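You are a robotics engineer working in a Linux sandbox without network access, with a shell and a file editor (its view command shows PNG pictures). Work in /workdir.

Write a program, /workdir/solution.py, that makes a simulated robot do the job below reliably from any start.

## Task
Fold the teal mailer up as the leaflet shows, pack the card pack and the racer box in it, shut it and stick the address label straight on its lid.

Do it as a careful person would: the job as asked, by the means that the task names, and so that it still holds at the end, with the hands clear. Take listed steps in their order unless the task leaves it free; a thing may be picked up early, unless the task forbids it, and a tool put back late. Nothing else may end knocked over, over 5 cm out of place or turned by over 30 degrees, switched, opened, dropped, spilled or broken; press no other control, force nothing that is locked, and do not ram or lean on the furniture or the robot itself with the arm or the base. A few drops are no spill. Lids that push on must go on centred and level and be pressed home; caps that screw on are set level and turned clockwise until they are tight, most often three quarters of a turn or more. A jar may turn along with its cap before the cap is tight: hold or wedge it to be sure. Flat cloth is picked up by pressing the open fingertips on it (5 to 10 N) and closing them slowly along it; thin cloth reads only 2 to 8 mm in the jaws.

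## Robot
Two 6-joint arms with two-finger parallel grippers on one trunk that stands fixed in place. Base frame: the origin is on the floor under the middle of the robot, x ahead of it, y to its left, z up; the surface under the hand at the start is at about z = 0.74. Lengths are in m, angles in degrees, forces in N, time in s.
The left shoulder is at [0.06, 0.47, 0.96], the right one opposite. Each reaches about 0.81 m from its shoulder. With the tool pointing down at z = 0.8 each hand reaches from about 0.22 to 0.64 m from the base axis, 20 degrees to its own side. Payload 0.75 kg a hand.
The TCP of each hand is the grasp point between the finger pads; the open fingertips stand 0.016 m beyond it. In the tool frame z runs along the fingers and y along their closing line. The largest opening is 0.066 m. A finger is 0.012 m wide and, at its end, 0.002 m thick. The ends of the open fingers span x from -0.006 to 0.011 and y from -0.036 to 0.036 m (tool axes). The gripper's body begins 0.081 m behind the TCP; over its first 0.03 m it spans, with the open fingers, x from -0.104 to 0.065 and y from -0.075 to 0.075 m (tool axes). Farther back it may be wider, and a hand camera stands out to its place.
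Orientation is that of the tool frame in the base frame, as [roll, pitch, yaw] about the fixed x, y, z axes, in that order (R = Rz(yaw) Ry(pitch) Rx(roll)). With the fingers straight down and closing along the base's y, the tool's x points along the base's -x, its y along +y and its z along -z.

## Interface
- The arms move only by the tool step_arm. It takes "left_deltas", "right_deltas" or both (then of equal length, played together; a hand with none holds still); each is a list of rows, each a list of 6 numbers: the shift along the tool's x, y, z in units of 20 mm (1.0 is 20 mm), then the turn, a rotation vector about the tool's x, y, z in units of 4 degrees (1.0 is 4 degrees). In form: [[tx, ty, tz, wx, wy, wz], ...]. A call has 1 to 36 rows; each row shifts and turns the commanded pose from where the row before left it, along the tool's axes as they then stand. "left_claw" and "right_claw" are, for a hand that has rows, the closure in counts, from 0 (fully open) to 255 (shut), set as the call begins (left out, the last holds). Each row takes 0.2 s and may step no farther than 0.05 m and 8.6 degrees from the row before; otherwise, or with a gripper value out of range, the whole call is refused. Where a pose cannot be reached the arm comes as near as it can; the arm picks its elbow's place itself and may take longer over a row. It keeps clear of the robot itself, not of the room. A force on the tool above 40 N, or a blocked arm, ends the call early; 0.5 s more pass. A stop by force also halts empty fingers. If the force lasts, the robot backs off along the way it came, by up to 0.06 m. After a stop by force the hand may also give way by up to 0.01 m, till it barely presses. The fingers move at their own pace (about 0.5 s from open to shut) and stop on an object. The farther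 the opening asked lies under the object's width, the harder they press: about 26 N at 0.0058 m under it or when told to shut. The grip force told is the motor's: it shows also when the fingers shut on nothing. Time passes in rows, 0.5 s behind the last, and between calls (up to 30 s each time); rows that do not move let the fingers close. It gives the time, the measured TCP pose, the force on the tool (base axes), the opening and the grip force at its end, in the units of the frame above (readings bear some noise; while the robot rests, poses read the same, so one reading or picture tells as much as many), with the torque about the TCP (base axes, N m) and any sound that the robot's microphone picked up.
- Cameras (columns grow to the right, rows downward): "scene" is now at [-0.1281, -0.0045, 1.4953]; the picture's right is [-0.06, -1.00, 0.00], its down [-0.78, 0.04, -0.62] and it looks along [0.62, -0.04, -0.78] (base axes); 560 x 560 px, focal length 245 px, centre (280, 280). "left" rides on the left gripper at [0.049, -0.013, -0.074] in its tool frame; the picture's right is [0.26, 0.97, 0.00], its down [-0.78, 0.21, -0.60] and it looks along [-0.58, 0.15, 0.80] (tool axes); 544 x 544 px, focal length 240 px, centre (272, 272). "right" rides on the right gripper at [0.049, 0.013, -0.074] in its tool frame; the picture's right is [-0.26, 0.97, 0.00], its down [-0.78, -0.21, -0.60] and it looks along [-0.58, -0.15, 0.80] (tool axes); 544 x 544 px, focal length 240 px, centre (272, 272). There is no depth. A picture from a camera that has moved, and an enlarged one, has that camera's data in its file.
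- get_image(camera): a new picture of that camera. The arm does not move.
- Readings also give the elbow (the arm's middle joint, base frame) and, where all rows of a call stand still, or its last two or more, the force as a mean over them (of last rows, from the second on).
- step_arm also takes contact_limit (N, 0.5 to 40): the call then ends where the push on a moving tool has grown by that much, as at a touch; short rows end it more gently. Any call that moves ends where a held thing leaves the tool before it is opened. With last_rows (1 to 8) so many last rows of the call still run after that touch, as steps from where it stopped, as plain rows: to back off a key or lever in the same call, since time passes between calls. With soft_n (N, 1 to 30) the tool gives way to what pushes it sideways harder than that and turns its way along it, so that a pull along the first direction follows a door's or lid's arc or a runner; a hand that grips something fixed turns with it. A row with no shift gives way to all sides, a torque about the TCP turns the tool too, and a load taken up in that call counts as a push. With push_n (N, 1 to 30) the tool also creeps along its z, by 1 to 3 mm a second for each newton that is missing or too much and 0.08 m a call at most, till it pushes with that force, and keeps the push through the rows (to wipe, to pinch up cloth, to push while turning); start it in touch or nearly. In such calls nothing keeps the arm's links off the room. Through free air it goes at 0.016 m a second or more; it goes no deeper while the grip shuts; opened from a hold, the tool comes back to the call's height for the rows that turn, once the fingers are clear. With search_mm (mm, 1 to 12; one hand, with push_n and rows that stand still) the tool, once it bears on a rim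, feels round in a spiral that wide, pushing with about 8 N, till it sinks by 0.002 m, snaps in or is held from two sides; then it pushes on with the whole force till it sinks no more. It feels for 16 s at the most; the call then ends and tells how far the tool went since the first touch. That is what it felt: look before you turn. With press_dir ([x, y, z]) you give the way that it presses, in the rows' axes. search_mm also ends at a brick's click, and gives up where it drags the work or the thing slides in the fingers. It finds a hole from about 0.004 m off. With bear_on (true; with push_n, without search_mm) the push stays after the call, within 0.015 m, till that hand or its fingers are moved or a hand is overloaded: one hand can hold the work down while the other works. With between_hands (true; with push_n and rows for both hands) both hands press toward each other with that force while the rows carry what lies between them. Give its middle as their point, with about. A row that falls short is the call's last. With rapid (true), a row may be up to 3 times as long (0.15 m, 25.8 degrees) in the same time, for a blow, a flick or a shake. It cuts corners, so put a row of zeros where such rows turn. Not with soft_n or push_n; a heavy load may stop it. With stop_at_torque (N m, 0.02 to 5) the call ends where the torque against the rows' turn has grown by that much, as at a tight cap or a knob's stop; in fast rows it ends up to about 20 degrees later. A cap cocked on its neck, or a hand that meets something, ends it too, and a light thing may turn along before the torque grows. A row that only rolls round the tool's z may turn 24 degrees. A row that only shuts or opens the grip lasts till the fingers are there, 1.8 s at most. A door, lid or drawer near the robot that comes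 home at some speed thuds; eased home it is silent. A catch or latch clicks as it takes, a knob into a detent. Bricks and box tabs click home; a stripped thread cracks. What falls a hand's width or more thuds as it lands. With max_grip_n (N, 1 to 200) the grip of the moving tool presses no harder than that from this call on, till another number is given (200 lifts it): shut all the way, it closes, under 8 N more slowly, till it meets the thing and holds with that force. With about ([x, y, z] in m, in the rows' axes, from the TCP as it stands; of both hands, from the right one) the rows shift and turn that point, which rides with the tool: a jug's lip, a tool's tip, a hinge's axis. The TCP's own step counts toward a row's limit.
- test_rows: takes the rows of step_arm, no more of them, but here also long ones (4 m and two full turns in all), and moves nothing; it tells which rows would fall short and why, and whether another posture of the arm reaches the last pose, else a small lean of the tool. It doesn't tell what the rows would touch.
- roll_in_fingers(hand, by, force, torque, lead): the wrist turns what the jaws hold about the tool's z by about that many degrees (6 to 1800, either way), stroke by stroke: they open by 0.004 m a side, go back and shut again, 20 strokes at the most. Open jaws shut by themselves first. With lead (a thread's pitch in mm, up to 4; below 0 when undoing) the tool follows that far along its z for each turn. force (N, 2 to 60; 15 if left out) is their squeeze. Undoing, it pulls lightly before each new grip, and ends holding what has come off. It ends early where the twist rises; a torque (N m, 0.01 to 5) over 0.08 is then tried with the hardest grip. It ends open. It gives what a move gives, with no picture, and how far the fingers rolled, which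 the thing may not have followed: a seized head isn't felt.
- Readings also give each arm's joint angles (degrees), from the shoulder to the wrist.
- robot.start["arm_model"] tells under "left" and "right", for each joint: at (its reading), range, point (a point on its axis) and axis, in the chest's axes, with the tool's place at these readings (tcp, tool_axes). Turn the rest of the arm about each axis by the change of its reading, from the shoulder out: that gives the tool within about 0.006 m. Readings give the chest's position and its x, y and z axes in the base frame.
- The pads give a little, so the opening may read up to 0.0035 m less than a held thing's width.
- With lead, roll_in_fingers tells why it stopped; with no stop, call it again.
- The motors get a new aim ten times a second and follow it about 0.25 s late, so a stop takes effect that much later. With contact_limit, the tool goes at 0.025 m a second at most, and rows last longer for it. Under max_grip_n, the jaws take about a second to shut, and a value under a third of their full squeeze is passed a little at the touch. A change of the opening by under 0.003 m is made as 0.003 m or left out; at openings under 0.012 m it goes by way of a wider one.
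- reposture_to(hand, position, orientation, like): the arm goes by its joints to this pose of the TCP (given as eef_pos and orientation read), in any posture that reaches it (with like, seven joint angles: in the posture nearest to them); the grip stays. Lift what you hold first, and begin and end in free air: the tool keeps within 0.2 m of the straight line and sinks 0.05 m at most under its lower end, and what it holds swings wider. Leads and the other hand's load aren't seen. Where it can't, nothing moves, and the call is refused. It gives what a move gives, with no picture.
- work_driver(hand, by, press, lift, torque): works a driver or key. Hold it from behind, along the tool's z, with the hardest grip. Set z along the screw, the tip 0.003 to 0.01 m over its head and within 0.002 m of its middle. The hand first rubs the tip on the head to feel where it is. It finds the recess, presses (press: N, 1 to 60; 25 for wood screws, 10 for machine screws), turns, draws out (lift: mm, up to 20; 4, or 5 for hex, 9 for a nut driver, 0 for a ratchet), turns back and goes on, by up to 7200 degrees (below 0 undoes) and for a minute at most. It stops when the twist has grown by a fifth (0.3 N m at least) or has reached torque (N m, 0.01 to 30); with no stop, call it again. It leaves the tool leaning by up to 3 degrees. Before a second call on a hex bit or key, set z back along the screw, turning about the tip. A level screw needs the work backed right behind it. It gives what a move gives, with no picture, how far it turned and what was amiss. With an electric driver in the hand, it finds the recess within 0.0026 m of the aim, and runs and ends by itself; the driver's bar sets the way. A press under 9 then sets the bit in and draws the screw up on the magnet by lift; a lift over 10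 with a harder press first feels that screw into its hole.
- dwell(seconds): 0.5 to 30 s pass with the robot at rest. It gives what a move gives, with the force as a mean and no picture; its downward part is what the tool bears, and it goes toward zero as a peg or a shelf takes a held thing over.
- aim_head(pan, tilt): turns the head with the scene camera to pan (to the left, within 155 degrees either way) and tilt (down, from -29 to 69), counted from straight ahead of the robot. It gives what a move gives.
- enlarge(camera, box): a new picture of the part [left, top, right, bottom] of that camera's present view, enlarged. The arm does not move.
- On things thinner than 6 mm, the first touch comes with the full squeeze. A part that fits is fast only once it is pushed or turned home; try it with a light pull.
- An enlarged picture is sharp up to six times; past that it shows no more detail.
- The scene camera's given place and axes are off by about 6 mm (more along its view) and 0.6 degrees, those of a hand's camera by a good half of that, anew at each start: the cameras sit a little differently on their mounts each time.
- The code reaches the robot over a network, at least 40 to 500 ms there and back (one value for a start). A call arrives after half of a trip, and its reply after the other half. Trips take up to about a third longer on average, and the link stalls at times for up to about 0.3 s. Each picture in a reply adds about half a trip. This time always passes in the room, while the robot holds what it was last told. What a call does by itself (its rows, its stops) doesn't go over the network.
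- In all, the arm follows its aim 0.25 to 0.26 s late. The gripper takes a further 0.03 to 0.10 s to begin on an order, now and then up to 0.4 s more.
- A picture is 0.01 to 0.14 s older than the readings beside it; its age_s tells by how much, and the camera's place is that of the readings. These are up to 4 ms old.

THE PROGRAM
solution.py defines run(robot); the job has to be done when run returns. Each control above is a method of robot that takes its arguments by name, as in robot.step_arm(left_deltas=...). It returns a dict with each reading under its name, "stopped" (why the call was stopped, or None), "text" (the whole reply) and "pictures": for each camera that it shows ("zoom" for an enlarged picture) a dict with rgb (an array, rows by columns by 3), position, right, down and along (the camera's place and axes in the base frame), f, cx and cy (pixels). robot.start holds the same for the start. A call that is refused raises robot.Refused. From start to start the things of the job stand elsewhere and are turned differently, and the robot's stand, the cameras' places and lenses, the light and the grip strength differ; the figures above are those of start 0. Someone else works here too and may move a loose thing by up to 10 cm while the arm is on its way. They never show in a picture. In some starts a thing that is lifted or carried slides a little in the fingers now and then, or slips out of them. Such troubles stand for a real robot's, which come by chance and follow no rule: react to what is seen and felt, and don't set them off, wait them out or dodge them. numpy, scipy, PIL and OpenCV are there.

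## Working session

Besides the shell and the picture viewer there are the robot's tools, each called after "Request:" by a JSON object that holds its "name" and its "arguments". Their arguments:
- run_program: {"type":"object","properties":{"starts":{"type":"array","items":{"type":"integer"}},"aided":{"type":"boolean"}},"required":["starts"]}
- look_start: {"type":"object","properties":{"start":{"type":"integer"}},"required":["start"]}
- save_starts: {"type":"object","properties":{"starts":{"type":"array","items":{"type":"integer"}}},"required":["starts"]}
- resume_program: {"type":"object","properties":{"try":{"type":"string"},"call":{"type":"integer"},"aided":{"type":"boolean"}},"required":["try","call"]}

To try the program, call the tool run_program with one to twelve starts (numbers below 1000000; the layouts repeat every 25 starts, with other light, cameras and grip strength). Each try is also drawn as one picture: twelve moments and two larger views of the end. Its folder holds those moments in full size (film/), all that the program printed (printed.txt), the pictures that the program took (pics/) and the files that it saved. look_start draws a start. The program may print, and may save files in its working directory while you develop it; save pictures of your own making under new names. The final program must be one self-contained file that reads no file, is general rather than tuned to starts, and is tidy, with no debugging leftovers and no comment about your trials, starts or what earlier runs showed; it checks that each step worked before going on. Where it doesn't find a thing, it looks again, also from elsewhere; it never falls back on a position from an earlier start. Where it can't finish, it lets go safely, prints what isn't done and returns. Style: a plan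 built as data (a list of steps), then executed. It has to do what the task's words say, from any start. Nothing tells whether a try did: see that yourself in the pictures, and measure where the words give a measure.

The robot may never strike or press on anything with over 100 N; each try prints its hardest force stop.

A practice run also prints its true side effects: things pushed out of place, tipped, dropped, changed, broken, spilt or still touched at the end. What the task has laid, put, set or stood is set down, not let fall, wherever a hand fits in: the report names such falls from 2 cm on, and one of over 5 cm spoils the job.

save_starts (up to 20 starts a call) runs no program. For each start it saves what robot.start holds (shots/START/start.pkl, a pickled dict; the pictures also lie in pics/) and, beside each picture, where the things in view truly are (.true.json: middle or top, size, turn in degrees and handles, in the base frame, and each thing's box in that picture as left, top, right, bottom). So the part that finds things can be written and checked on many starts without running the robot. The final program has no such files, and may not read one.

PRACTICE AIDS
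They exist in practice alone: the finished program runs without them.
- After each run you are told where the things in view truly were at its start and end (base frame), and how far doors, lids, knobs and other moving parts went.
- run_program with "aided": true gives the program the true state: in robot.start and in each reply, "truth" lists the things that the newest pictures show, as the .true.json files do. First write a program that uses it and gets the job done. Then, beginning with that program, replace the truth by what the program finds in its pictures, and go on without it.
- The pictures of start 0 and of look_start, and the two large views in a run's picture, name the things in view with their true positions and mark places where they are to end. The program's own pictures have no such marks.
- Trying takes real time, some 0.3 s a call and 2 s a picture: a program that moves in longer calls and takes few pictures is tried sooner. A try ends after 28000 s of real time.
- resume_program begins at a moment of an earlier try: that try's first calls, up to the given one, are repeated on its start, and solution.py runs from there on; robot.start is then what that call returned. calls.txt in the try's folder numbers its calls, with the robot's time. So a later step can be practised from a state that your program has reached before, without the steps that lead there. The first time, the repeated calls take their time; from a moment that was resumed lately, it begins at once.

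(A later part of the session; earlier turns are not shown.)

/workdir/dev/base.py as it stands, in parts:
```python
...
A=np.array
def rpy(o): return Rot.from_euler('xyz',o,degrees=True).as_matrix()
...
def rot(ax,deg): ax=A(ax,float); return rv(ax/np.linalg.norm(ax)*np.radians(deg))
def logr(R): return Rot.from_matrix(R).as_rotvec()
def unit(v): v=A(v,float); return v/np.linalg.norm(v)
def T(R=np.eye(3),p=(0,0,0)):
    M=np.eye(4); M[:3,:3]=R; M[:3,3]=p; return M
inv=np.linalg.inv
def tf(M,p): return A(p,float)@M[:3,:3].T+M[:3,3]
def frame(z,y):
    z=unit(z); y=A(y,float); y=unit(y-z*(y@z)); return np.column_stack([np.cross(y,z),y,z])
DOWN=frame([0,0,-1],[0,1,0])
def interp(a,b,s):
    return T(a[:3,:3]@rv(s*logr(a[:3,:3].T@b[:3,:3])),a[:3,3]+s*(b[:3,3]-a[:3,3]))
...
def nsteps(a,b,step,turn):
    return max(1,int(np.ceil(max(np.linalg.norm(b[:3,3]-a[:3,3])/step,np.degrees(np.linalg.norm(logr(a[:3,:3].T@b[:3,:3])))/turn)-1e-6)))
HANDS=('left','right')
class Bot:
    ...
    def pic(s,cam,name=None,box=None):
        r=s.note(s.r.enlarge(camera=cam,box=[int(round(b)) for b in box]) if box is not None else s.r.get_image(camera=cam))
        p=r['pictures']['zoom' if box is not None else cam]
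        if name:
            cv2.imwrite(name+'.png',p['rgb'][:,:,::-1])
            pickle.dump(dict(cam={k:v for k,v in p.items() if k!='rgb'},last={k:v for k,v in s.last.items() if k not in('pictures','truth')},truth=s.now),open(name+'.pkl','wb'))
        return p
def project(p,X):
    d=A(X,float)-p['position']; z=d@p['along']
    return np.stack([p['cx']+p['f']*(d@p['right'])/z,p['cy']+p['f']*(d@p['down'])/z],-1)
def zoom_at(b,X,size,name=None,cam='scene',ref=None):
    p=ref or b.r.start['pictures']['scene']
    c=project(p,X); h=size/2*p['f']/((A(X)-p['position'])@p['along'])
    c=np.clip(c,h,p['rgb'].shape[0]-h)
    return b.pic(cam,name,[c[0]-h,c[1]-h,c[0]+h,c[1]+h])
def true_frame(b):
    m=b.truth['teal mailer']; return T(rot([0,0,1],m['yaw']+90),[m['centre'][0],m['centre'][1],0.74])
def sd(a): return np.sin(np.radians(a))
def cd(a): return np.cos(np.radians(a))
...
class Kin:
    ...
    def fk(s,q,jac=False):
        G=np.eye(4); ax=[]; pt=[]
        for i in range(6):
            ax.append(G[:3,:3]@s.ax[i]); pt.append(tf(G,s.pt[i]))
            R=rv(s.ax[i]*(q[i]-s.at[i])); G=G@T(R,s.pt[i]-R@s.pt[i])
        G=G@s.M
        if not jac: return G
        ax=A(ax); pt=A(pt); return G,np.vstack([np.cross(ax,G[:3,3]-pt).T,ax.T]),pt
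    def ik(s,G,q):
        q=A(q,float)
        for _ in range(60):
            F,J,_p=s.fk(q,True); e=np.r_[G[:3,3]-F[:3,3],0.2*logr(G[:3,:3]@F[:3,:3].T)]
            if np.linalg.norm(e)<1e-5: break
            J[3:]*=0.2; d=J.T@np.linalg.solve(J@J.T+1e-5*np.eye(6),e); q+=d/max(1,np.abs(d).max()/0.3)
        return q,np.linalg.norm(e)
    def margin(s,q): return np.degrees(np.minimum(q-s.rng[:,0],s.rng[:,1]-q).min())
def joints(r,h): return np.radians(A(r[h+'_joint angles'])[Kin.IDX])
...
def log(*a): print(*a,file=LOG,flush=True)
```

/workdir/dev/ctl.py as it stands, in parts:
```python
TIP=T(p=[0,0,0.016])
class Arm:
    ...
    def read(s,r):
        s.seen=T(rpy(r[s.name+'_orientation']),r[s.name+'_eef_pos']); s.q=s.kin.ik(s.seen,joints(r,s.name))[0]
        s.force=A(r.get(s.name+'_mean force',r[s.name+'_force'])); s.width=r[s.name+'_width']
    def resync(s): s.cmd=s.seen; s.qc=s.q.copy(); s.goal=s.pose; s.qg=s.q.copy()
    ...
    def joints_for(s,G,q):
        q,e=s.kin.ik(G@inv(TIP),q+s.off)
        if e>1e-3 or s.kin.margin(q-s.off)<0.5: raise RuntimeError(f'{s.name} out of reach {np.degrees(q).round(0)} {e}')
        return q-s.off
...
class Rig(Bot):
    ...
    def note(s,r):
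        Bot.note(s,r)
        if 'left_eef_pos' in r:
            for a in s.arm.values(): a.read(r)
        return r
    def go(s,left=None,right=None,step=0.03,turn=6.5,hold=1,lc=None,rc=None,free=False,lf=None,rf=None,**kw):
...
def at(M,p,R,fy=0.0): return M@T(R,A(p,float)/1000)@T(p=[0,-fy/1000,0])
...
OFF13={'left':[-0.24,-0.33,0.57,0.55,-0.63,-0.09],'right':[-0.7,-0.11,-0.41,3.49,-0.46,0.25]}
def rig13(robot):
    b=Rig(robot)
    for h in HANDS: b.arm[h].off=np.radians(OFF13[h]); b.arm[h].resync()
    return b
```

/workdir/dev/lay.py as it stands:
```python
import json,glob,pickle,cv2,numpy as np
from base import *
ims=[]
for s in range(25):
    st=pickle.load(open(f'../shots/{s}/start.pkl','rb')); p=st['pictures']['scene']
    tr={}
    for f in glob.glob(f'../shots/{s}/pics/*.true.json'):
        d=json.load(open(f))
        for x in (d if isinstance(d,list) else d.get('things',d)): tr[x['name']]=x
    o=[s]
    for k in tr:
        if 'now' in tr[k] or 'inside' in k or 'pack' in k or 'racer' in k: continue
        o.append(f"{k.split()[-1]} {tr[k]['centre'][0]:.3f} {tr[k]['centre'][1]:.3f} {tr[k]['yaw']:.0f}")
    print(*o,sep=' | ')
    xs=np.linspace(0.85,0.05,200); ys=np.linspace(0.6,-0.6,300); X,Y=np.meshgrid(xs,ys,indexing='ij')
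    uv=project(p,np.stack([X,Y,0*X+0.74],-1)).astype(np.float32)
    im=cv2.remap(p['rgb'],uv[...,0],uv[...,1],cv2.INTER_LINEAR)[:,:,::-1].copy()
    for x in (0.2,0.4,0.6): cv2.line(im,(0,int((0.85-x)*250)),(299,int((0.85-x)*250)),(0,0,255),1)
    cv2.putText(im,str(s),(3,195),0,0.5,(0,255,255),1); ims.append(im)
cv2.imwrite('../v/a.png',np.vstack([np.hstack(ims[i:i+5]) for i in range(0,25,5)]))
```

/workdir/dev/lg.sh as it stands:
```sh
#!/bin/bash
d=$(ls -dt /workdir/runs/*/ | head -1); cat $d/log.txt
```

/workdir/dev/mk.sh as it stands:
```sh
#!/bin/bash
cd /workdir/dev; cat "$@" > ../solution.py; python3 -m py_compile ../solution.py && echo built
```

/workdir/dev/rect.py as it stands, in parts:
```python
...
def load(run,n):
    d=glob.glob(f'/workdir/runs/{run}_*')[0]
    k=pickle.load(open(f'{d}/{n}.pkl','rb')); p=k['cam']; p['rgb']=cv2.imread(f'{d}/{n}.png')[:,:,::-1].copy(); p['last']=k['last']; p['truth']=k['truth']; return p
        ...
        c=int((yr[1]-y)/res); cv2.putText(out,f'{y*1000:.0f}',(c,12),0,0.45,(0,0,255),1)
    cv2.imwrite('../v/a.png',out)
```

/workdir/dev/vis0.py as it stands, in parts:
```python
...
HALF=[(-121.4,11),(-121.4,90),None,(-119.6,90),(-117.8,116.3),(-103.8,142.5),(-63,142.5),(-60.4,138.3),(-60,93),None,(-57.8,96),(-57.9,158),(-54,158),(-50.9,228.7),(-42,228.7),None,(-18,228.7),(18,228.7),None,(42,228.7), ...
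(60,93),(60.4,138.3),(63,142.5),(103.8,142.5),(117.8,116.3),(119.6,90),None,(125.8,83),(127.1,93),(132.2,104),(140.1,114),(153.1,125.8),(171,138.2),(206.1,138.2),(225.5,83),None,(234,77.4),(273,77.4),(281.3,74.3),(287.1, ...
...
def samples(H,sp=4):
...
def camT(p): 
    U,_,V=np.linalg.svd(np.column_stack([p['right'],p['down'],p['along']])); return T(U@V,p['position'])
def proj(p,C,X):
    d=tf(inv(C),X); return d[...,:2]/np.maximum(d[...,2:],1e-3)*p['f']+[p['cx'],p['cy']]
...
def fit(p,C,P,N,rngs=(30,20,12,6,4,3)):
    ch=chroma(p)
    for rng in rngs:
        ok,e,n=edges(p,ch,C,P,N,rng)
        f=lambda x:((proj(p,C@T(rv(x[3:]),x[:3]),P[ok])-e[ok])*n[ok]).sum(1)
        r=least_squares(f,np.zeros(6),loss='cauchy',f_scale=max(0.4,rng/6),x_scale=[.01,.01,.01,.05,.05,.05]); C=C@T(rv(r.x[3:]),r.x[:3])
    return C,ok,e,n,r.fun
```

View /workdir/v/a.png

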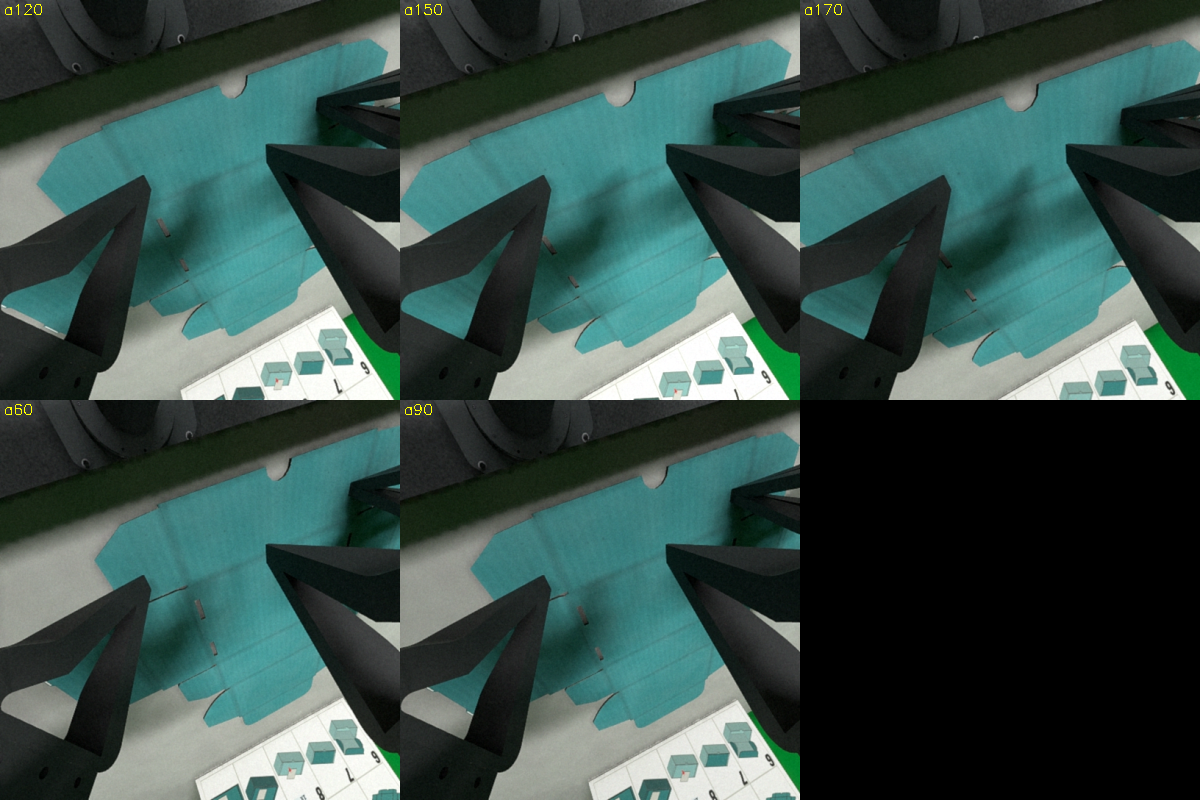

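```bash
cd /workdir/dev; sed -i "s/{tr\[k\]\['yaw'\]:.0f}/{tr[k].get('yaw',0):.0f}/" lay.py; python3 lay.py
```

```text
0 | mailer 0.286 -0.006 -63 | label 0.338 -0.431 -80 | board 0.356 0.362 14
1 | mailer 0.372 -0.130 -55 | label 0.320 -0.432 -108 | board 0.318 0.323 -88
2 | mailer 0.329 0.009 -93 | label 0.252 -0.374 -86 | board 0.357 0.331 -118
3 | mailer 0.277 0.024 -122 | label 0.267 -0.351 -100 | feeder 0.308 -0.358 -100
4 | mailer 0.267 -0.044 -83 | label 0.254 -0.364 -84
5 | mailer 0.348 -0.025 -57 | label 0.227 -0.384 -113 | feeder 0.265 -0.400 -113 | t-shirt 0.653 -0.541 0
6 | mailer 0.353 -0.168 -39 | label 0.307 -0.506 -92 | board 0.322 0.338 19
7 | mailer 0.350 0.110 -109 | label 0.321 -0.366 -58 | board 0.317 0.460 -79
8 | mailer 0.303 0.025 -74 | label 0.227 -0.453 -92 | board 0.326 0.348 -27
9 | mailer 0.361 -0.038 -110 | label 0.364 -0.408 -118
10 | mailer 0.321 -0.115 -106 | label 0.358 -0.452 -82
11 | mailer 0.361 0.074 -66 | label 0.327 -0.333 -120
12 | mailer 0.328 -0.115 -82 | label 0.230 -0.413 -113 | board 0.370 0.289 159 | feeder 0.269 -0.429 -113 | t-shirt 0.653 -0.641 0
13 | mailer 0.348 0.000 -90 | label 0.278 -0.348 -99
14 | mailer 0.282 -0.024 -53 | label 0.251 -0.418 -88 | board 0.441 0.295 -103
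15 | mailer 0.389 -0.105 -114 | label 0.246 -0.421 -83
16 | mailer 0.322 -0.116 -136 | label 0.277 -0.432 -63 | board 0.309 0.354 -24
17 | mailer 0.250 0.083 -91 | label 0.268 -0.334 -91 | board 0.287 0.465 -12
18 | mailer 0.293 -0.013 -59 | label 0.298 -0.421 -87
19 | mailer 0.380 -0.087 -150 | label 0.321 -0.386 -105 | board 0.328 0.308 -1
20 | mailer 0.280 0.095 -105 | label 0.258 -0.311 -124
21 | mailer 0.283 -0.042 -72 | label 0.360 -0.429 -128 | board 0.339 0.283 104
22 | mailer 0.344 -0.056 -139 | label 0.373 -0.387 -68 | feeder 0.411 -0.372 -68
23 | mailer 0.366 0.063 -73 | label 0.325 -0.341 -120
24 | mailer 0.330 -0.087 -74 | label 0.284 -0.423 -60
```

View /workdir/v/a.png

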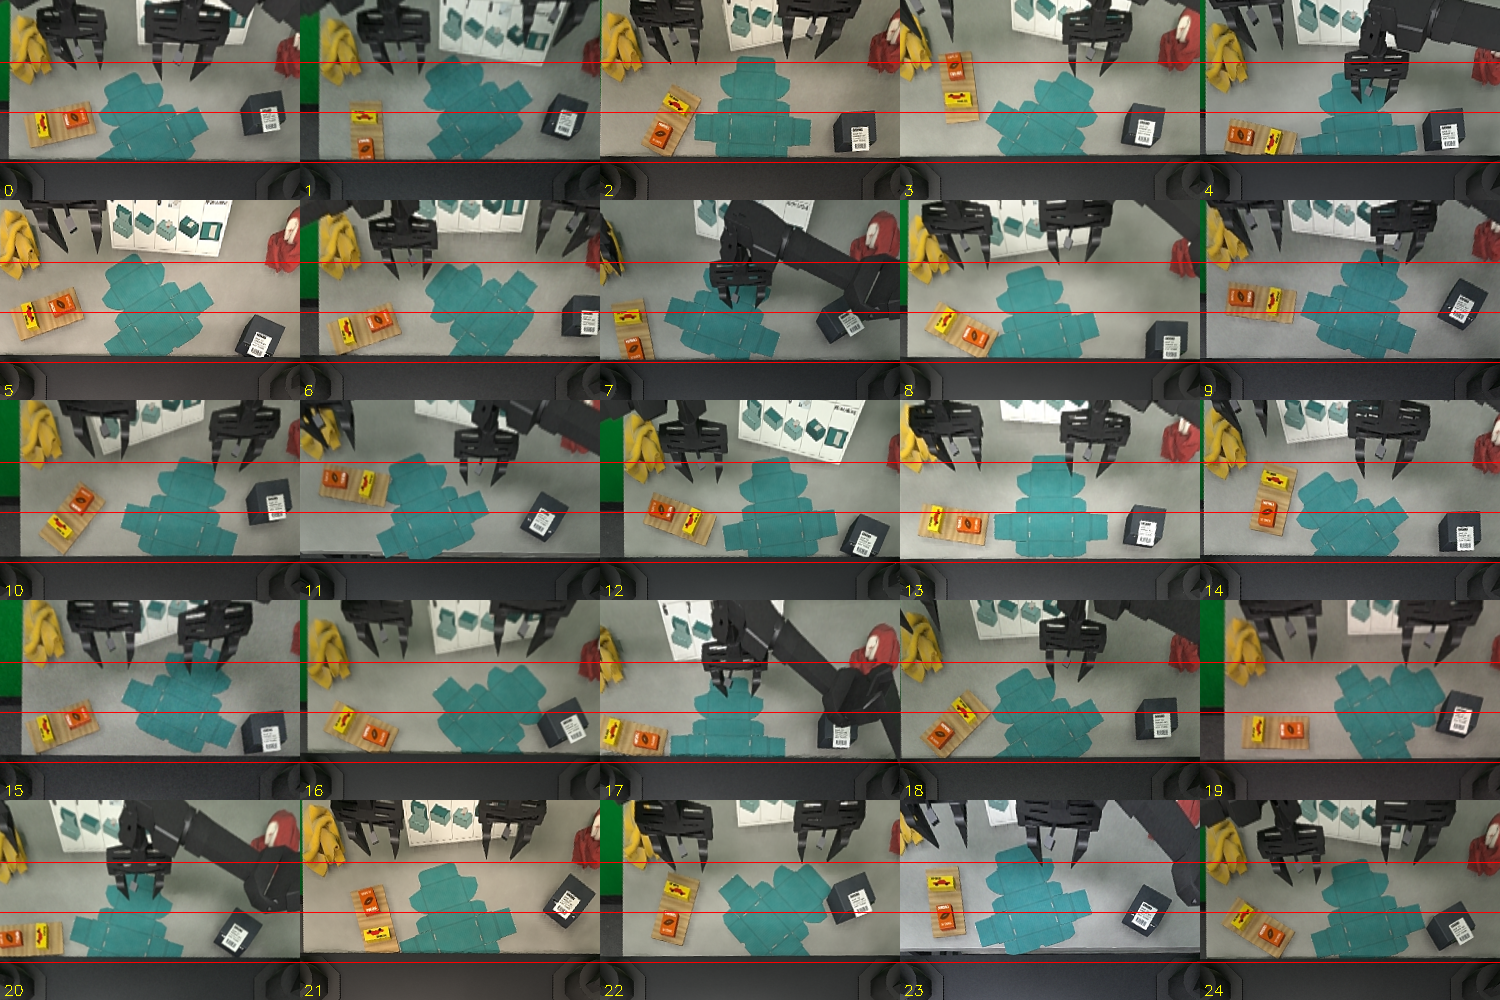

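```bash
cd /workdir/dev; cat > e12.py <<'E'
def run(robot):
    b=rig13(robot); p=robot.start['pictures']['scene']; c=A(p['position'])
    b.go(left=T(DOWN,[0.3,0.35,1.0]))
    X=A([0.33,-0.02,1.05]); v=unit(X+A([0,-0.08,0])-c); z=unit(np.cross(v,[1,0,0])); z*=np.sign(z[1])
    for n,y in (('a',np.cross(z,v)),('b',v)):
        best=None
        for sg in (1,-1):
            G=T(frame(z,sg*y),X); q,e=b.R.kin.ik(G,np.radians([60,0,30,0,0,0]))
            log(n,sg,np.degrees(q).round(),e)
            if best is None or abs(q[5])<best[0]: best=(abs(q[5]),G)
        G=best[1]@inv(TIP)
        b.note(robot.reposture_to(hand='right',position=list(G[:3,3]),orientation=list(Rot.from_matrix(G[:3,:3]).as_euler('xyz',degrees=True))))
        zoom_at(b,tf(b.R.pose,[0,0,-0.1]),0.33,n); pickle.dump(b.R.pose,open(n+'G.pkl','wb'))
E
./mk.sh base.py ctl.py e12.py; cat > g1.py <<'E'
from rect import *
import sys
out=[]
for n,ax in (('a',1),('b',0)):
    p=load(sys.argv[1],n); G=pickle.load(open(glob.glob(f'../runs/{sys.argv[1]}_*')[0]+f'/{n}G.pkl','rb'))
    zs=np.arange(-0.24,0.02,0.0004); us=np.arange(-0.12,0.12,0.0004); Z,U=np.meshgrid(zs,us,indexing='ij'); P=np.zeros(Z.shape+(3,)); P[...,2]=Z; P[...,ax]=U
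    uv=(project(p,tf(G,P))-0.5).astype(np.float32); im=cv2.remap(p['rgb'],uv[...,0],uv[...,1],cv2.INTER_CUBIC)[:,:,::-1]; im=(255*(im/255.)**0.5).astype(np.uint8).copy()
    for z in range(-240,20,20):
        cv2.putText(im,str(z),(0,int((z+240)/.4)),0,0.4,(0,0,255),1)
        for u in range(-120,120,20): cv2.circle(im,(int((u+120)/.4),int((z+240)/.4)),1,(0,0,255),-1)
    for u in range(-120,120,20): cv2.putText(im,str(u),(int((u+120)/.4),645),0,0.4,(0,0,255),1)
    out.append(im)
cv2.imwrite('../v/a.png',np.hstack(out))
E
```

```text
built
```

Request:
{"name": "run_program", "arguments": {"starts": [13]}}

```text
start 13: the program ran to its end; ended at 8 s after 5 calls; force stops 0; side effects: none; picture: runs/020_start13/film.png
truly, at the start (base frame, m): teal mailer middle [0.348, 0.0, 0.741], turned -90.0 degrees; card pack middle [0.345, 0.323, 0.758], turned -6.0 degrees; teal mailer inside top [0.352, 0.0, 0.743], turned -90.0 degrees; racer box middle [0.365, 0.452, 0.76], turned -13.0 degrees; address label middle [0.278, -0.348, 0.815], turned -99.0 degrees; teal mailer right outer wall middle [0.347, -0.126, 0.741], turned to -0.0 degrees (shut 90.0, open 0.0); teal mailer left inner wall middle [0.348, 0.197, 0.741], turned to 0.0 degrees (shut 90.0, open 0.0); teal mailer right wall top middle [0.347, -0.162, 0.741], turned to 0.0 degrees (shut 90.0, open 0.0); teal mailer right front ear middle [0.26, -0.115, 0.741], turned to -0.0 degrees (shut 90.0, open 0.0); teal mailer left wall top middle [0.348, 0.162, 0.741], turned to 0.0 degrees (shut 90.0, open 0.0); teal mailer right back ear middle [0.435, -0.115, 0.741], turned to 0.0 degrees (shut 90.0, open 0.0); teal mailer right inner wall middle [0.347, -0.197, 0.741], turned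 to 0.0 degrees (shut 90.0, open 0.0); teal mailer left outer wall middle [0.348, 0.126, 0.741], turned to -0.0 degrees (shut 90.0, open 0.0); teal mailer front wall middle [0.259, 0.0, 0.741], turned to 0.0 degrees (shut 90.0, open 0.0); teal mailer back wall middle [0.437, 0.0, 0.741], turned to -0.0 degrees (shut 90.0, open 0.0); teal mailer left back ear middle [0.436, 0.115, 0.741], turned to 0.0 degrees (shut 90.0, open 0.0)
truly, at the end (base frame, m): teal mailer middle [0.348, 0.0, 0.741], turned -90.0 degrees; card pack middle [0.345, 0.323, 0.758], turned -6.0 degrees; teal mailer inside top [0.352, 0.0, 0.743], turned -90.0 degrees; racer box middle [0.365, 0.452, 0.76], turned -13.0 degrees; address label middle [0.278, -0.348, 0.815], turned -99.0 degrees; order board middle [0.355, 0.392, 0.744], turned -9.0 degrees; teal mailer right outer wall middle [0.347, -0.126, 0.741], turned to -0.0 degrees (shut 90.0, open 0.0); teal mailer front wall middle [0.259, 0.0, 0.741], turned to 0.0 degrees (shut 90.0, open 0.0); teal mailer left inner wall middle [0.348, 0.197, 0.741], turned to 0.0 degrees (shut 90.0, open 0.0); teal mailer back wall middle [0.437, 0.0, 0.741], turned to -0.0 degrees (shut 90.0, open 0.0); teal mailer right front ear middle [0.26, -0.115, 0.741], turned to -0.0 degrees (shut 90.0, open 0.0); teal mailer right back ear middle [0.435, -0.115, 0.741], turned to 0.0 degrees (shut 90.0, open 0.0); teal mailer right wall top middle [0.347, -0.162, 0.741], turned to 0.0 degrees (shut 90.0, open 0.0); teal mailer left wall top middle [0.348, 0.162, 0.741], turned to 0.0 degrees (shut 90.0, open 0.0); teal mailer right inner wall middle [0.347, -0.197, 0.741], turned to 0.0 degrees (shut 90.0, open 0.0); teal mailer left outer wall middle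 [0.348, 0.126, 0.741], turned to -0.0 degrees (shut 90.0, open 0.0)
truly, parts that move: teal mailer right outer wall turns from 90 (shut) to 0 (open) degrees: -0 at the start, -0 to -0 on the way, -0 at the end; teal mailer left inner wall turns from 90 (shut) to 0 (open) degrees: 0 at the start, 0 to 0 on the way, 0 at the end; teal mailer right wall top turns from 90 (shut) to 0 (open) degrees: 0 at the start, 0 to 0 on the way, 0 at the end; teal mailer right front ear turns from 90 (shut) to 0 (open) degrees: -0 at the start, -0 to -0 on the way, -0 at the end; teal mailer left wall top turns from 90 (shut) to 0 (open) degrees: 0 at the start, 0 to 0 on the way, 0 at the end; teal mailer right back ear turns from 90 (shut) to 0 (open) degrees: 0 at the start, 0 to 0 on the way, 0 at the end; teal mailer right inner wall turns from 90 (shut) to 0 (open) degrees: 0 at the start, 0 to 0 on the way, 0 at the end; teal mailer left outer wall turns from 90 (shut) to 0 (open) degrees: -0 at the start, -0 to -0 on the way, -0 at the end
```

```bash
cd /workdir/dev; ./lg.sh; python3 g1.py 020
```

```text
a 1 [ 43.  10. 110. -79. -46.  15.] 3.885279604530176e-08
a -1 [ 43.  10. 110. 101.  46.  15.] 4.814607676467232e-07
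b 1 [ 43.  10. 110. -79. -46. -75.] 1.9059841121537243e-08
b -1 [ 43.  10. 110. -79. -46. 105.] 4.596716028815389e-06
```

View /workdir/v/a.png

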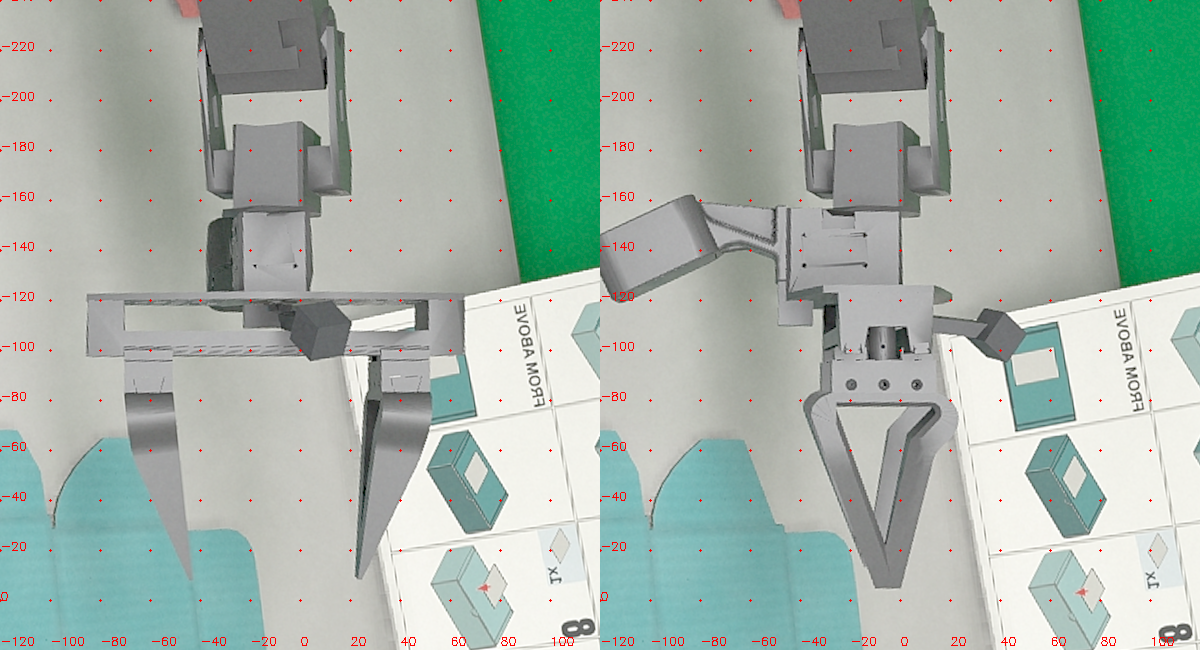

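```bash
cd /workdir/dev; sed -i 's/^TIP=T(p=\[0,0,0.016\])/TIP=T(p=[0.0025,0,0.016])/' ctl.py; cat > geo.py <<'E'
def _panels():
    P={'base':(None,(0,0),(1,0),[(-56.5,-93.2),(56.5,-93.2),(56.5,93.2),(-56.5,93.2)]),
       'front wall':('base',(-56.5,0),(-1,0),[(-56.5,-90),(-121.4,-90),(-121.4,90),(-56.5,90)]),
       'back wall':('base',(56.5,0),(1,0),[(56.5,-90),(121.4,-90),(121.4,90),(56.5,90)]),
       'lid':('back wall',(121.4,0),(1,0),[(121.4,-82),(231.4,-82),(231.4,82),(121.4,82)]),
       'tuck flap':('lid',(231.4,0),(1,0),[(231.4,-77.4),(273,-77.4),(287,-68.6),(291.3,-55),(291.3,55),(287,68.6),(273,77.4),(231.4,77.4)])}
    for n,s in (('left',1),('right',-1)):
        m=lambda L,k=1:[(x*k,y*s) for x,y in L]
        ear=[(60,90),(60.4,138.3),(63,142.5),(103.8,142.5),(117.8,116.3),(119.6,90)]
        P[n+' front ear']=('front wall',(0,90*s),(0,s),m(ear,-1)); P[n+' back ear']=('back wall',(0,90*s),(0,s),m(ear))
        P[n+' outer wall']=('base',(0,93.2*s),(0,s),m([(-58,93.2),(-58,158.2),(58,158.2),(58,93.2)]))
        P[n+' wall top']=(n+' outer wall',(0,158.2*s),(0,s),m([(-54,158.2),(-54,165),(54,165),(54,158.2)]))
        P[n+' inner wall']=(n+' wall top',(0,165*s),(0,s),m([(-54,165),(-51,228.7),(51,228.7),(54,165)]))
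        P[n+' lid wing']=('lid',(0,82*s),(0,s),m([(125.8,82),(127.1,93),(132.2,104),(140.1,114),(153.1,125.8),(171,138.2),(206.1,138.2),(225.5,82)]))
    return P
PANELS=_panels()
def panel_frames(ang):
    F={}
    for n,(par,h,d,_) in PANELS.items():
        if par is None: F[n]=np.eye(4); continue
        R=rot(np.cross([*d,0],[0,0,1]),ang.get(n,0)); c=A([*h,1.5])/1000; F[n]=F[par]@T(R,c-R@c)
    return F
def box(x,y,z): return A([[a,b,c] for a in x for b in y for c in z],float)
def mailer_parts(M,ang):
    F=panel_frames(ang); return {n:tf(M@F[n],A([[x,y,z] for x,y in p[3] for z in (0,3)])/1000) for n,p in PANELS.items()}
def hand_parts(G,w,h):
    f=np.vstack([box((-a,a),(i,o),(z,)) for z,a,i,o in ((0,5.5,0,2.5),(-57,24,4,25),(-70,28,5,26),(-97,21,7,26))])+[0,w/2,0]; s=-13 if h=='left' else 13
    P={'f+':f,'f-':f*[1,-1,1],'rail':box((-22,22),(-75,75),(-97,-122)),'cube':box((22,62),(s-13,s+13),(-88,-112)),'d405':box((-115,-40),(-22,22),(-113,-160)),
       'motor':box((-40,15),(-20,20),(-122,-155)),'wrist':box((-28,28),(-28,28),(-155,-235))}
    return {k:tf(G,v/1000) for k,v in P.items()}
def cdist(a,b):
    from scipy.optimize import nnls
    ca,cb=a.mean(0),b.mean(0); lo=np.linalg.norm(ca-cb)-np.linalg.norm(a-ca,axis=1).max()-np.linalg.norm(b-cb,axis=1).max()
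    if lo>0.05: return lo*1000
    Mx=np.zeros((5,len(a)+len(b))); Mx[:3]=np.vstack([a-ca,ca-b]).T; Mx[3,:len(a)]=30; Mx[4,len(a):]=30
    return nnls(Mx,[0,0,0,30,30],maxiter=2000)[1]*1000
PLATFORM=box((-0.3,0.17),(-0.7,0.7),(0.78,0.835))
def gaps(M,ang,hands,kin=None,extra={},thr=12):
    Pm=mailer_parts(M,ang); H={h:hand_parts(G,w,h) for h,(G,w) in hands.items()}; out={}
    for h,(G,w) in hands.items():
        if kin:
            q,e=kin[h].ik(G@inv(TIP),np.radians([45,15,80,0,70,0])); pt=kin[h].fk(q,True)[2]
            if e>1e-3 or kin[h].margin(q)<4: out[h[0]+' IK']=round(e*1000+kin[h].margin(q)*(e<1e-3),1)
            H[h]['fore']=np.vstack([box(*[(-.025,.025)]*3)+pt[4],box(*[(-.03,.03)]*3)+pt[2]+[0,0,0]])
        for k,v in H[h].items():
            if k[0]!='f' or k=='fore': out[f'{h[0]}.{k}-table']=(v[:,2].min()-0.74)*1000
            for n,p in {**Pm,'platform':PLATFORM,**extra}.items(): out[f"{h[0]}.{k}-{''.join(x[0] for x in n.split()) if ' ' in n else n}"]=cdist(v,p)
    if len(H)==2:
        for k,v in H['left'].items():
            for n,p in H['right'].items(): out[f'l.{k}-r.{n}']=cdist(v,p)
    return {k:round(v) for k,v in out.items() if v<thr or 'IK' in k}
def lean(toward,deg,y):
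    """tool frame whose hand leans by deg toward the horizontal direction `toward` (degrees from +X), closing direction near y"""
    return frame([-sd(deg)*cd(toward),-sd(deg)*sd(toward),-cd(deg)],y)
E
cat > off.py <<'E'
from base import *
exec(open('ctl.py').read()); exec(open('geo.py').read())
ST=pickle.load(open('../shots/13/start.pkl','rb')); KIN={h:Kin(ST['arm_model'][h],A([0,0,0.96])) for h in HANDS}
def MM(x,y,yaw): return T(rot([0,0,1],yaw),[x,y,0.74])
E
python3 - <<'E'
import os; os.chdir('/workdir/dev')
from off import *
for h in HANDS:
    print(np.degrees(KIN[h].rng).round().tolist(), np.degrees(joints(ST,h)).round()); print(KIN[h].pt.round(3), KIN[h].ax.round(2).tolist())
    for R in (DOWN,frame([0,0,-1],[1,0,0]),frame([0,0,-1],[-1,0,0]),frame([0,0,-1],[0,-1,0])):
        print(np.degrees(KIN[h].ik(T(R,[0.33,0,0.76]),np.radians([45,15,80,0,70,0]))[0]).round())
E
```

```text
[[-175.0, 175.0], [-104.0, 70.0], [2.0, 178.0], [-175.0, 175.0], [-105.0, 126.0], [-175.0, 175.0]] [40.  5. 94.  0. 82. 40.]
[[0.06  0.47  0.912]
 [0.06  0.47  0.96 ]
 [0.124 0.417 1.254]
 [0.276 0.29  1.225]
 [0.352 0.227 1.21 ]
 [0.35  0.228 1.105]] [[0.0, 0.0, -1.0], [0.64, 0.77, 0.0], [0.64, 0.77, 0.0], [-0.76, 0.63, 0.15], [0.64, 0.77, -0.0], [0.01, -0.01, 1.0]]
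[60. 53. 64.  0. 63. 60.]
[ 60.  53.  64.  -0.  63. -30.]
[ 60.  53.  64.   0.  63. 150.]
[  60.   53.   64.   -0.   63. -120.]
[[-175.0, 175.0], [-104.0, 70.0], [2.0, 178.0], [-175.0, 175.0], [-105.0, 126.0], [-175.0, 175.0]] [54. 24. 68.  0. 89. 53.]
[[ 0.06  -0.47   0.912]
 [ 0.06  -0.47   0.96 ]
 [ 0.164 -0.329  1.21 ]
 [ 0.283 -0.168  1.205]
 [ 0.342 -0.087  1.202]
 [ 0.341 -0.089  1.097]] [[0.0, 0.0, 1.0], [-0.81, 0.59, 0.0], [-0.81, 0.59, 0.0], [0.59, 0.8, -0.03], [-0.81, 0.59, -0.0], [-0.01, -0.01, -1.0]]
[60. 53. 64.  0. 63. 60.]
[ 60.  53.  64.   0.  63. 150.]
[ 60.  53.  64.  -0.  63. -30.]
[  60.   53.   64.   -0.   63. -120.]
```

```bash
cd /workdir/dev; cat > t1.py <<'E'
from vis0 import *
exec(open('ctl.py').read()); exec(open('geo.py').read())
ST=pickle.load(open('../shots/13/start.pkl','rb')); K=Kin(ST['arm_model']['right'],A([0,0,0.96]))
P,N,I=samples(HALF); out=[]
for n in ('a90','a150'):
    p=load('019',n); L=p['last']; m=p['truth']['teal mailer']; M=T(rot([0,0,1],m['yaw']+90),[*m['centre'][:2],0.74])
    G=T(rpy(L['right_orientation']),L['right_eef_pos']); q=K.ik(G,joints(L,'right'))[0]; X=inv(G)@camT(p); Gt=K.fk(q+np.radians(OFF13['right']))
    C0=inv(M)@Gt@X; C,ok,e,nn,r=fit(p,C0,P,N,(20,12,6,4,3)); print(m['centre'],m['yaw'],ok.sum(),np.median(abs(r)),'cam in tool',((inv(inv(M)@Gt)@C)[:3,3]*1000).round(1),(X[:3,3]*1000).round(1),np.degrees(logr(C0[:3,:3].T@C[:3,:3])).round(2))
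    im=cv2.resize(p['rgb'][:,:,::-1],None,fx=3,fy=3,interpolation=cv2.INTER_CUBIC); im=(255*(im/255.)**0.6).astype(np.uint8)
    for k,v in hand_parts(inv(M)@Gt@TIP,66,'right').items():
        if k[0]=='f':
            for u in proj(p,C,v): cv2.circle(im,tuple((u*3).astype(int)),3,(0,0,255),-1)
    for u in proj(p,C,mailer_parts(np.eye(4),{'right front ear':p['truth']['right front ear']['now']})['right front ear']): cv2.circle(im,tuple((u*3).astype(int)),3,(0,255,255),-1)
    out.append(im[400:1000,200:1400])
cv2.imwrite('../v/a.png',np.vstack(out))
E
python3 t1.py
```

```text
[0.349, 0.001, 0.742] -90.0 215 0.09332824127993374 cam in tool [ 49.3   5.7 -72.7] [ 49.3  12.4 -73.4] [ 0.07 -0.26  0.54]
[0.349, 0.0, 0.742] -90.0 229 0.0970892172474309 cam in tool [ 48.8   5.4 -73. ] [ 49.1  12.6 -73.4] [ 0.08 -0.21  0.51]
```

View /workdir/v/a.png

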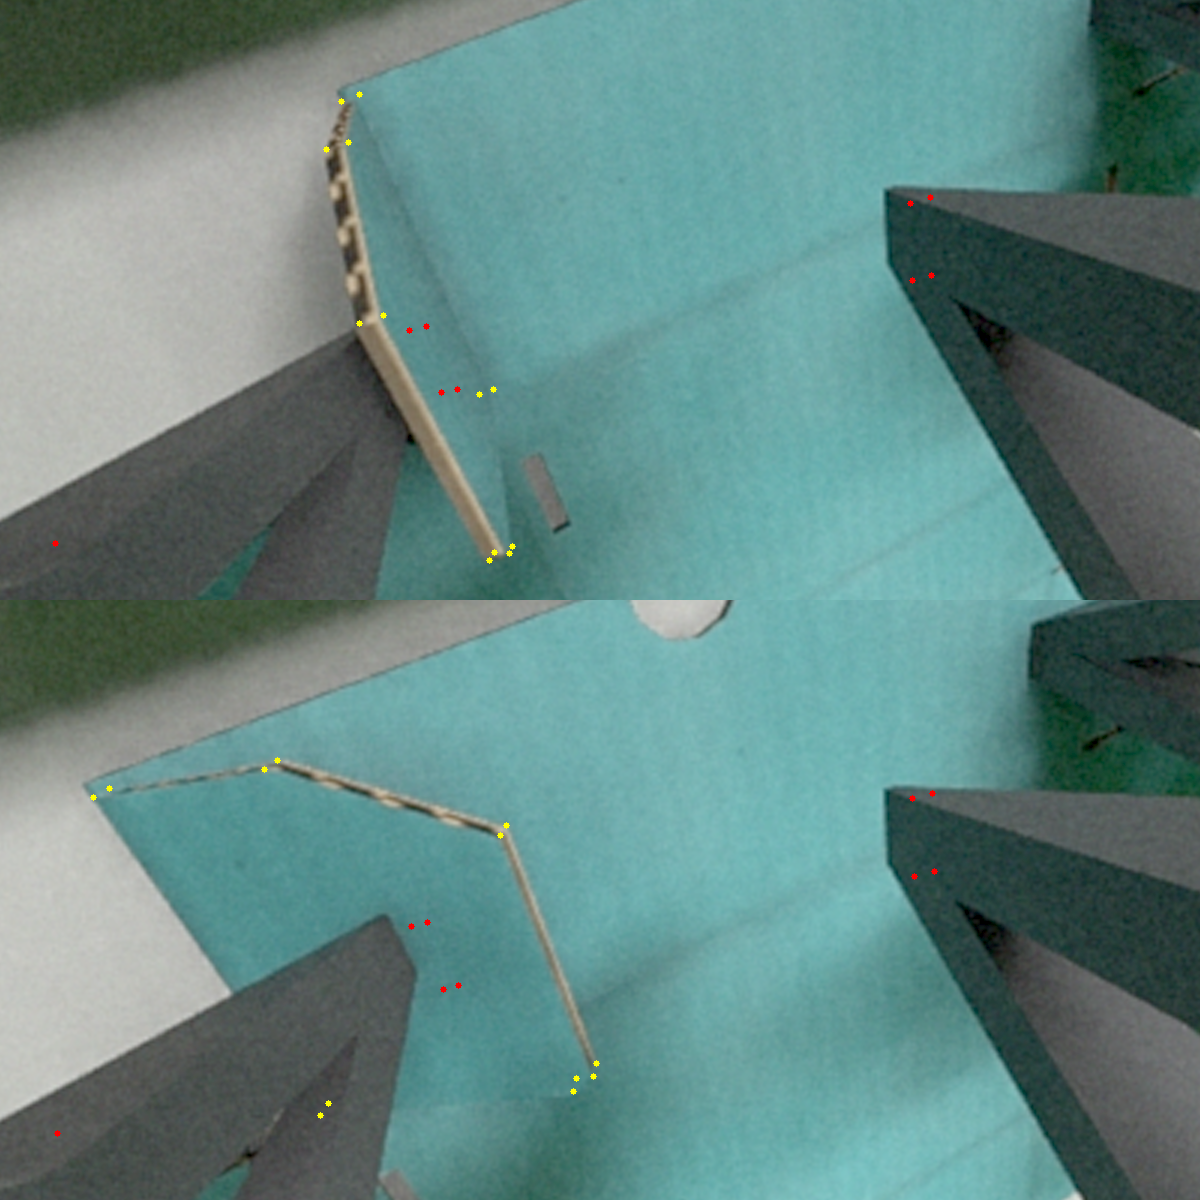

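```bash
cd /workdir/dev; python3 c3.py 2>&1 | grep -v "mode [12]"; cat > t2.py <<'E'
from vis0 import *
out=[]
for s in range(12):
    st=pickle.load(open(f'../shots/{s}/start.pkl','rb'))
    for h in ('right',):
        p=st['pictures'][h]; G=T(rpy(st[h+'_orientation']),st[h+'_eef_pos']); X=inv(G)@camT(p)
        print(s,h,(X[:3,3]*1000).round(1),round(p['f'],1),p['cx'],p['cy'],X[:3,2].round(3),st[h+'_width'])
        im=cv2.resize(p['rgb'][:,:,::-1],None,fx=2,fy=2,interpolation=cv2.INTER_CUBIC); im=(255*(im/255.)**0.6).astype(np.uint8)
        for u in proj(p,X,A([[x,y,16] for x in(-3,8) for y in(-33,33)])/1000): cv2.circle(im,tuple((u*2).astype(int)),2,(0,0,255),-1)
        out.append(im[350:570,330:830])
cv2.imwrite('../v/a.png',np.vstack([np.hstack(out[i:i+3]) for i in range(0,12,3)]))
E
python3 t2.py
```

```text
009_start13 left X spread [0.2296 0.1673 0.1217] [ 0.0487 -0.0132 -0.074 ]
 mode 0 rms [0.2  0.31 0.61 0.23 0.26 0.14] dq [-0.24 -0.33  0.57  0.55 -0.63 -0.09] cam [-0.09  0.08  0.03] [ 1.6 -4.1  1.2]
009_start13 right X spread [0.2065 0.4135 0.3118] [ 0.0492  0.0132 -0.0735]
 mode 0 rms [0.31 0.66 0.55 0.39 0.26 0.38] dq [-0.7  -0.11 -0.41  3.49 -0.46  0.25] cam [ 0.23 -0.07  0.02] [-3.   1.9  3.9]
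009_start9 left X spread [0.2065 0.1514 0.2024] [ 0.0483 -0.0127 -0.0741]
 mode 0 rms [0.28 0.27 0.4  0.2  0.18 0.19] dq [-0.5  -0.2   0.38  0.64  0.45 -1.62] cam [ 0.03 -0.08  0.03] [-0.5  3.   4.1]
009_start9 right X spread [0.1817 0.2861 0.1409] [ 0.0484  0.0125 -0.0733]
 mode 0 rms [0.24 0.28 0.43 0.3  0.1  0.16] dq [ 0.43  0.31 -0.53 -1.61  1.11 -0.88] cam [-0.17  0.07 -0.02] [ 1.5 -2.5  0.2]
0 right [ 49.4  12.6 -73. ] 240.3 272.0 272.0 [-0.577 -0.153  0.802] 0.066
1 right [ 49.   12.7 -73.1] 240.3 272.0 272.0 [-0.576 -0.155  0.803] 0.066
2 right [ 48.7  12.7 -73.3] 240.3 272.0 272.0 [-0.578 -0.152  0.802] 0.0659
3 right [ 49.1  12.6 -73.4] 240.3 272.0 272.0 [-0.577 -0.152  0.802] 0.066
4 right [ 48.6  13.5 -73.2] 240.3 272.0 272.0 [-0.575 -0.152  0.804] 0.066
5 right [ 48.8  12.7 -73.2] 240.3 272.0 272.0 [-0.575 -0.154  0.803] 0.066
6 right [ 48.7  12.6 -73.3] 240.3 272.0 272.0 [-0.577 -0.154  0.802] 0.0659
7 right [ 48.9  13.2 -73.5] 240.3 272.0 272.0 [-0.578 -0.153  0.802] 0.0659
8 right [ 48.5  12.6 -73.5] 240.3 272.0 272.0 [-0.578 -0.153  0.802] 0.066
9 right [ 48.3  13.1 -73.5] 240.3 272.0 272.0 [-0.578 -0.152  0.802] 0.0659
10 right [ 49.1  12.5 -73.1] 240.3 272.0 272.0 [-0.575 -0.153  0.803] 0.0659
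11 right [ 48.8  12.8 -73.6] 240.3 272.0 272.0 [-0.575 -0.153  0.803] 0.066
```

View /workdir/v/a.png

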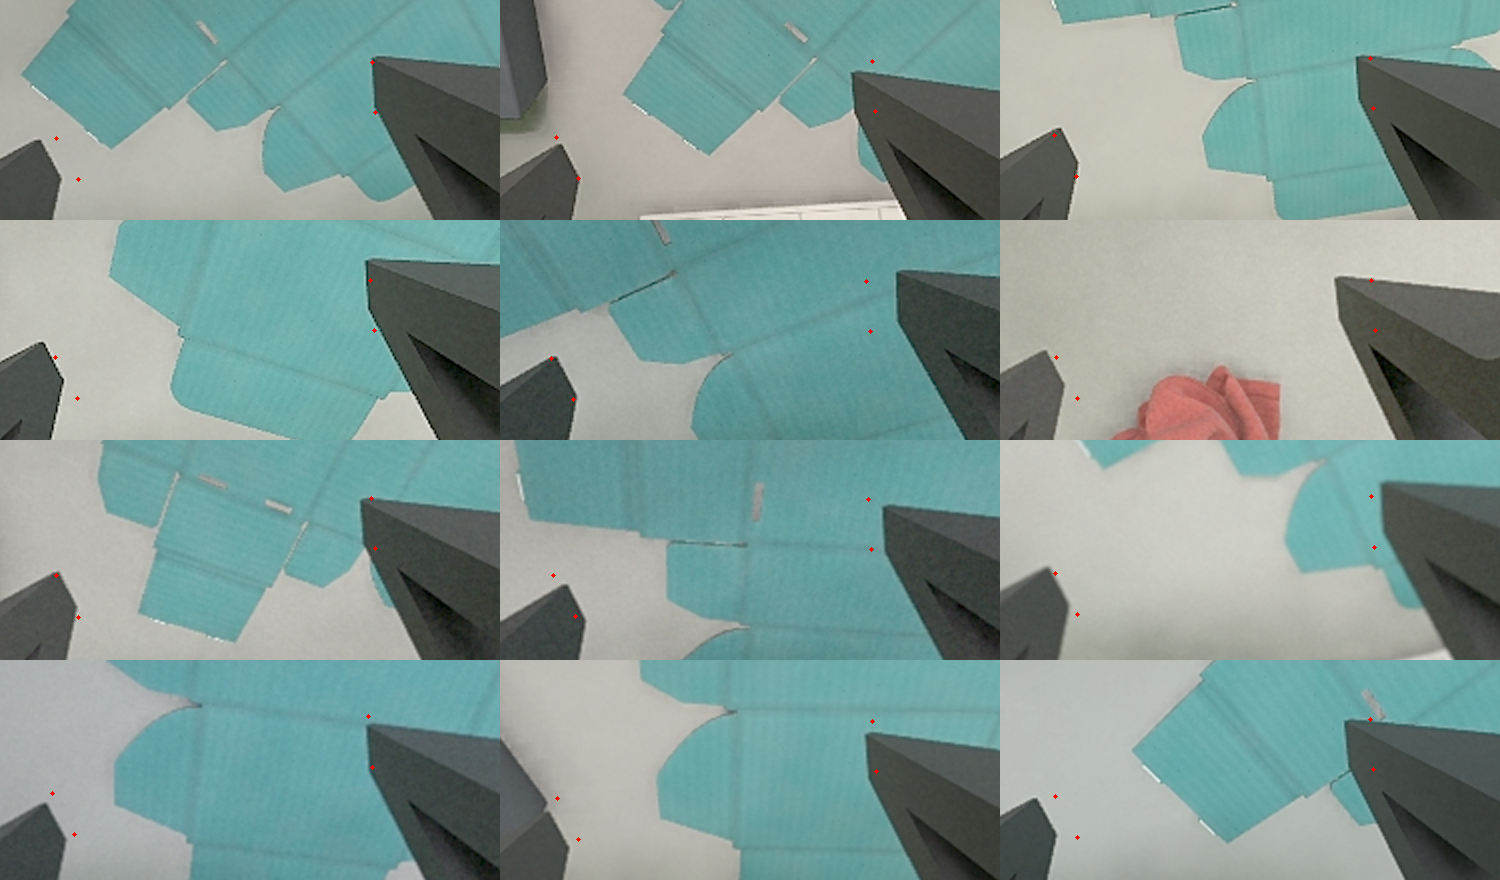

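```bash
cd /workdir/dev; cat > e13.py <<'E'
def run(robot):
    b=Rig(robot); M=true_frame(b); rng=np.random.default_rng(1)
    park={'left':T(DOWN,[0.25,0.36,0.98]),'right':T(DOWN,[0.25,-0.36,0.98])}
    b.go(**park); b.pic('scene')
    for h,sg in (('left',1),('right',-1)):
        a=b.arm[h]; n=0; G0=at(M,[0,60*sg,110],DOWN); b.go(**{h:G0})
        for k in range(3000):
            roll=rng.uniform(-180,180)
            G=at(M,[rng.uniform(-90,190),sg*rng.uniform(-60,170),rng.choice([22,25,30,60,110])],lean(sg*rng.uniform(0,200),rng.uniform(0,45),[cd(roll),sd(roll),0]))
            try:
                q=a.q; k=nsteps(a.goal,G,0.03,6.5); ok=k<22
                for i in range(1,k+1):
                    if not ok: break
                    Gi=interp(a.goal,G,i/k); qn=a.joints_for(Gi,q); ok=np.abs(qn-q).max()<0.3 and a.kin.margin(qn)>4 and qn[4]>0.2; q=qn
                    V=np.vstack([v for kk,v in hand_parts(Gi,66,h).items()]); ok=ok and V[:,2].min()>0.758 and not (((V[:,0]<0.21)|(abs(V[:,1])>0.22)|(V[:,0]>0.62))&(V[:,2]<0.86)).any()
            except RuntimeError: continue
            if not ok: continue
            b.go(**{h:G},hold=2); b.pic(h,f'{h}{n:02d}'); n+=1
            if n==36: break
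        b.go(**{h:T(p=[0,0,0.1])@a.goal}); b.note(robot.reposture_to(hand=h,position=list(park[h][:3,3]),orientation=[180,0,180])); a.resync()
    pickle.dump(robot.start['arm_model'],open('am.pkl','wb'))
E
./mk.sh base.py ctl.py geo.py e13.py
```

```text
built
```

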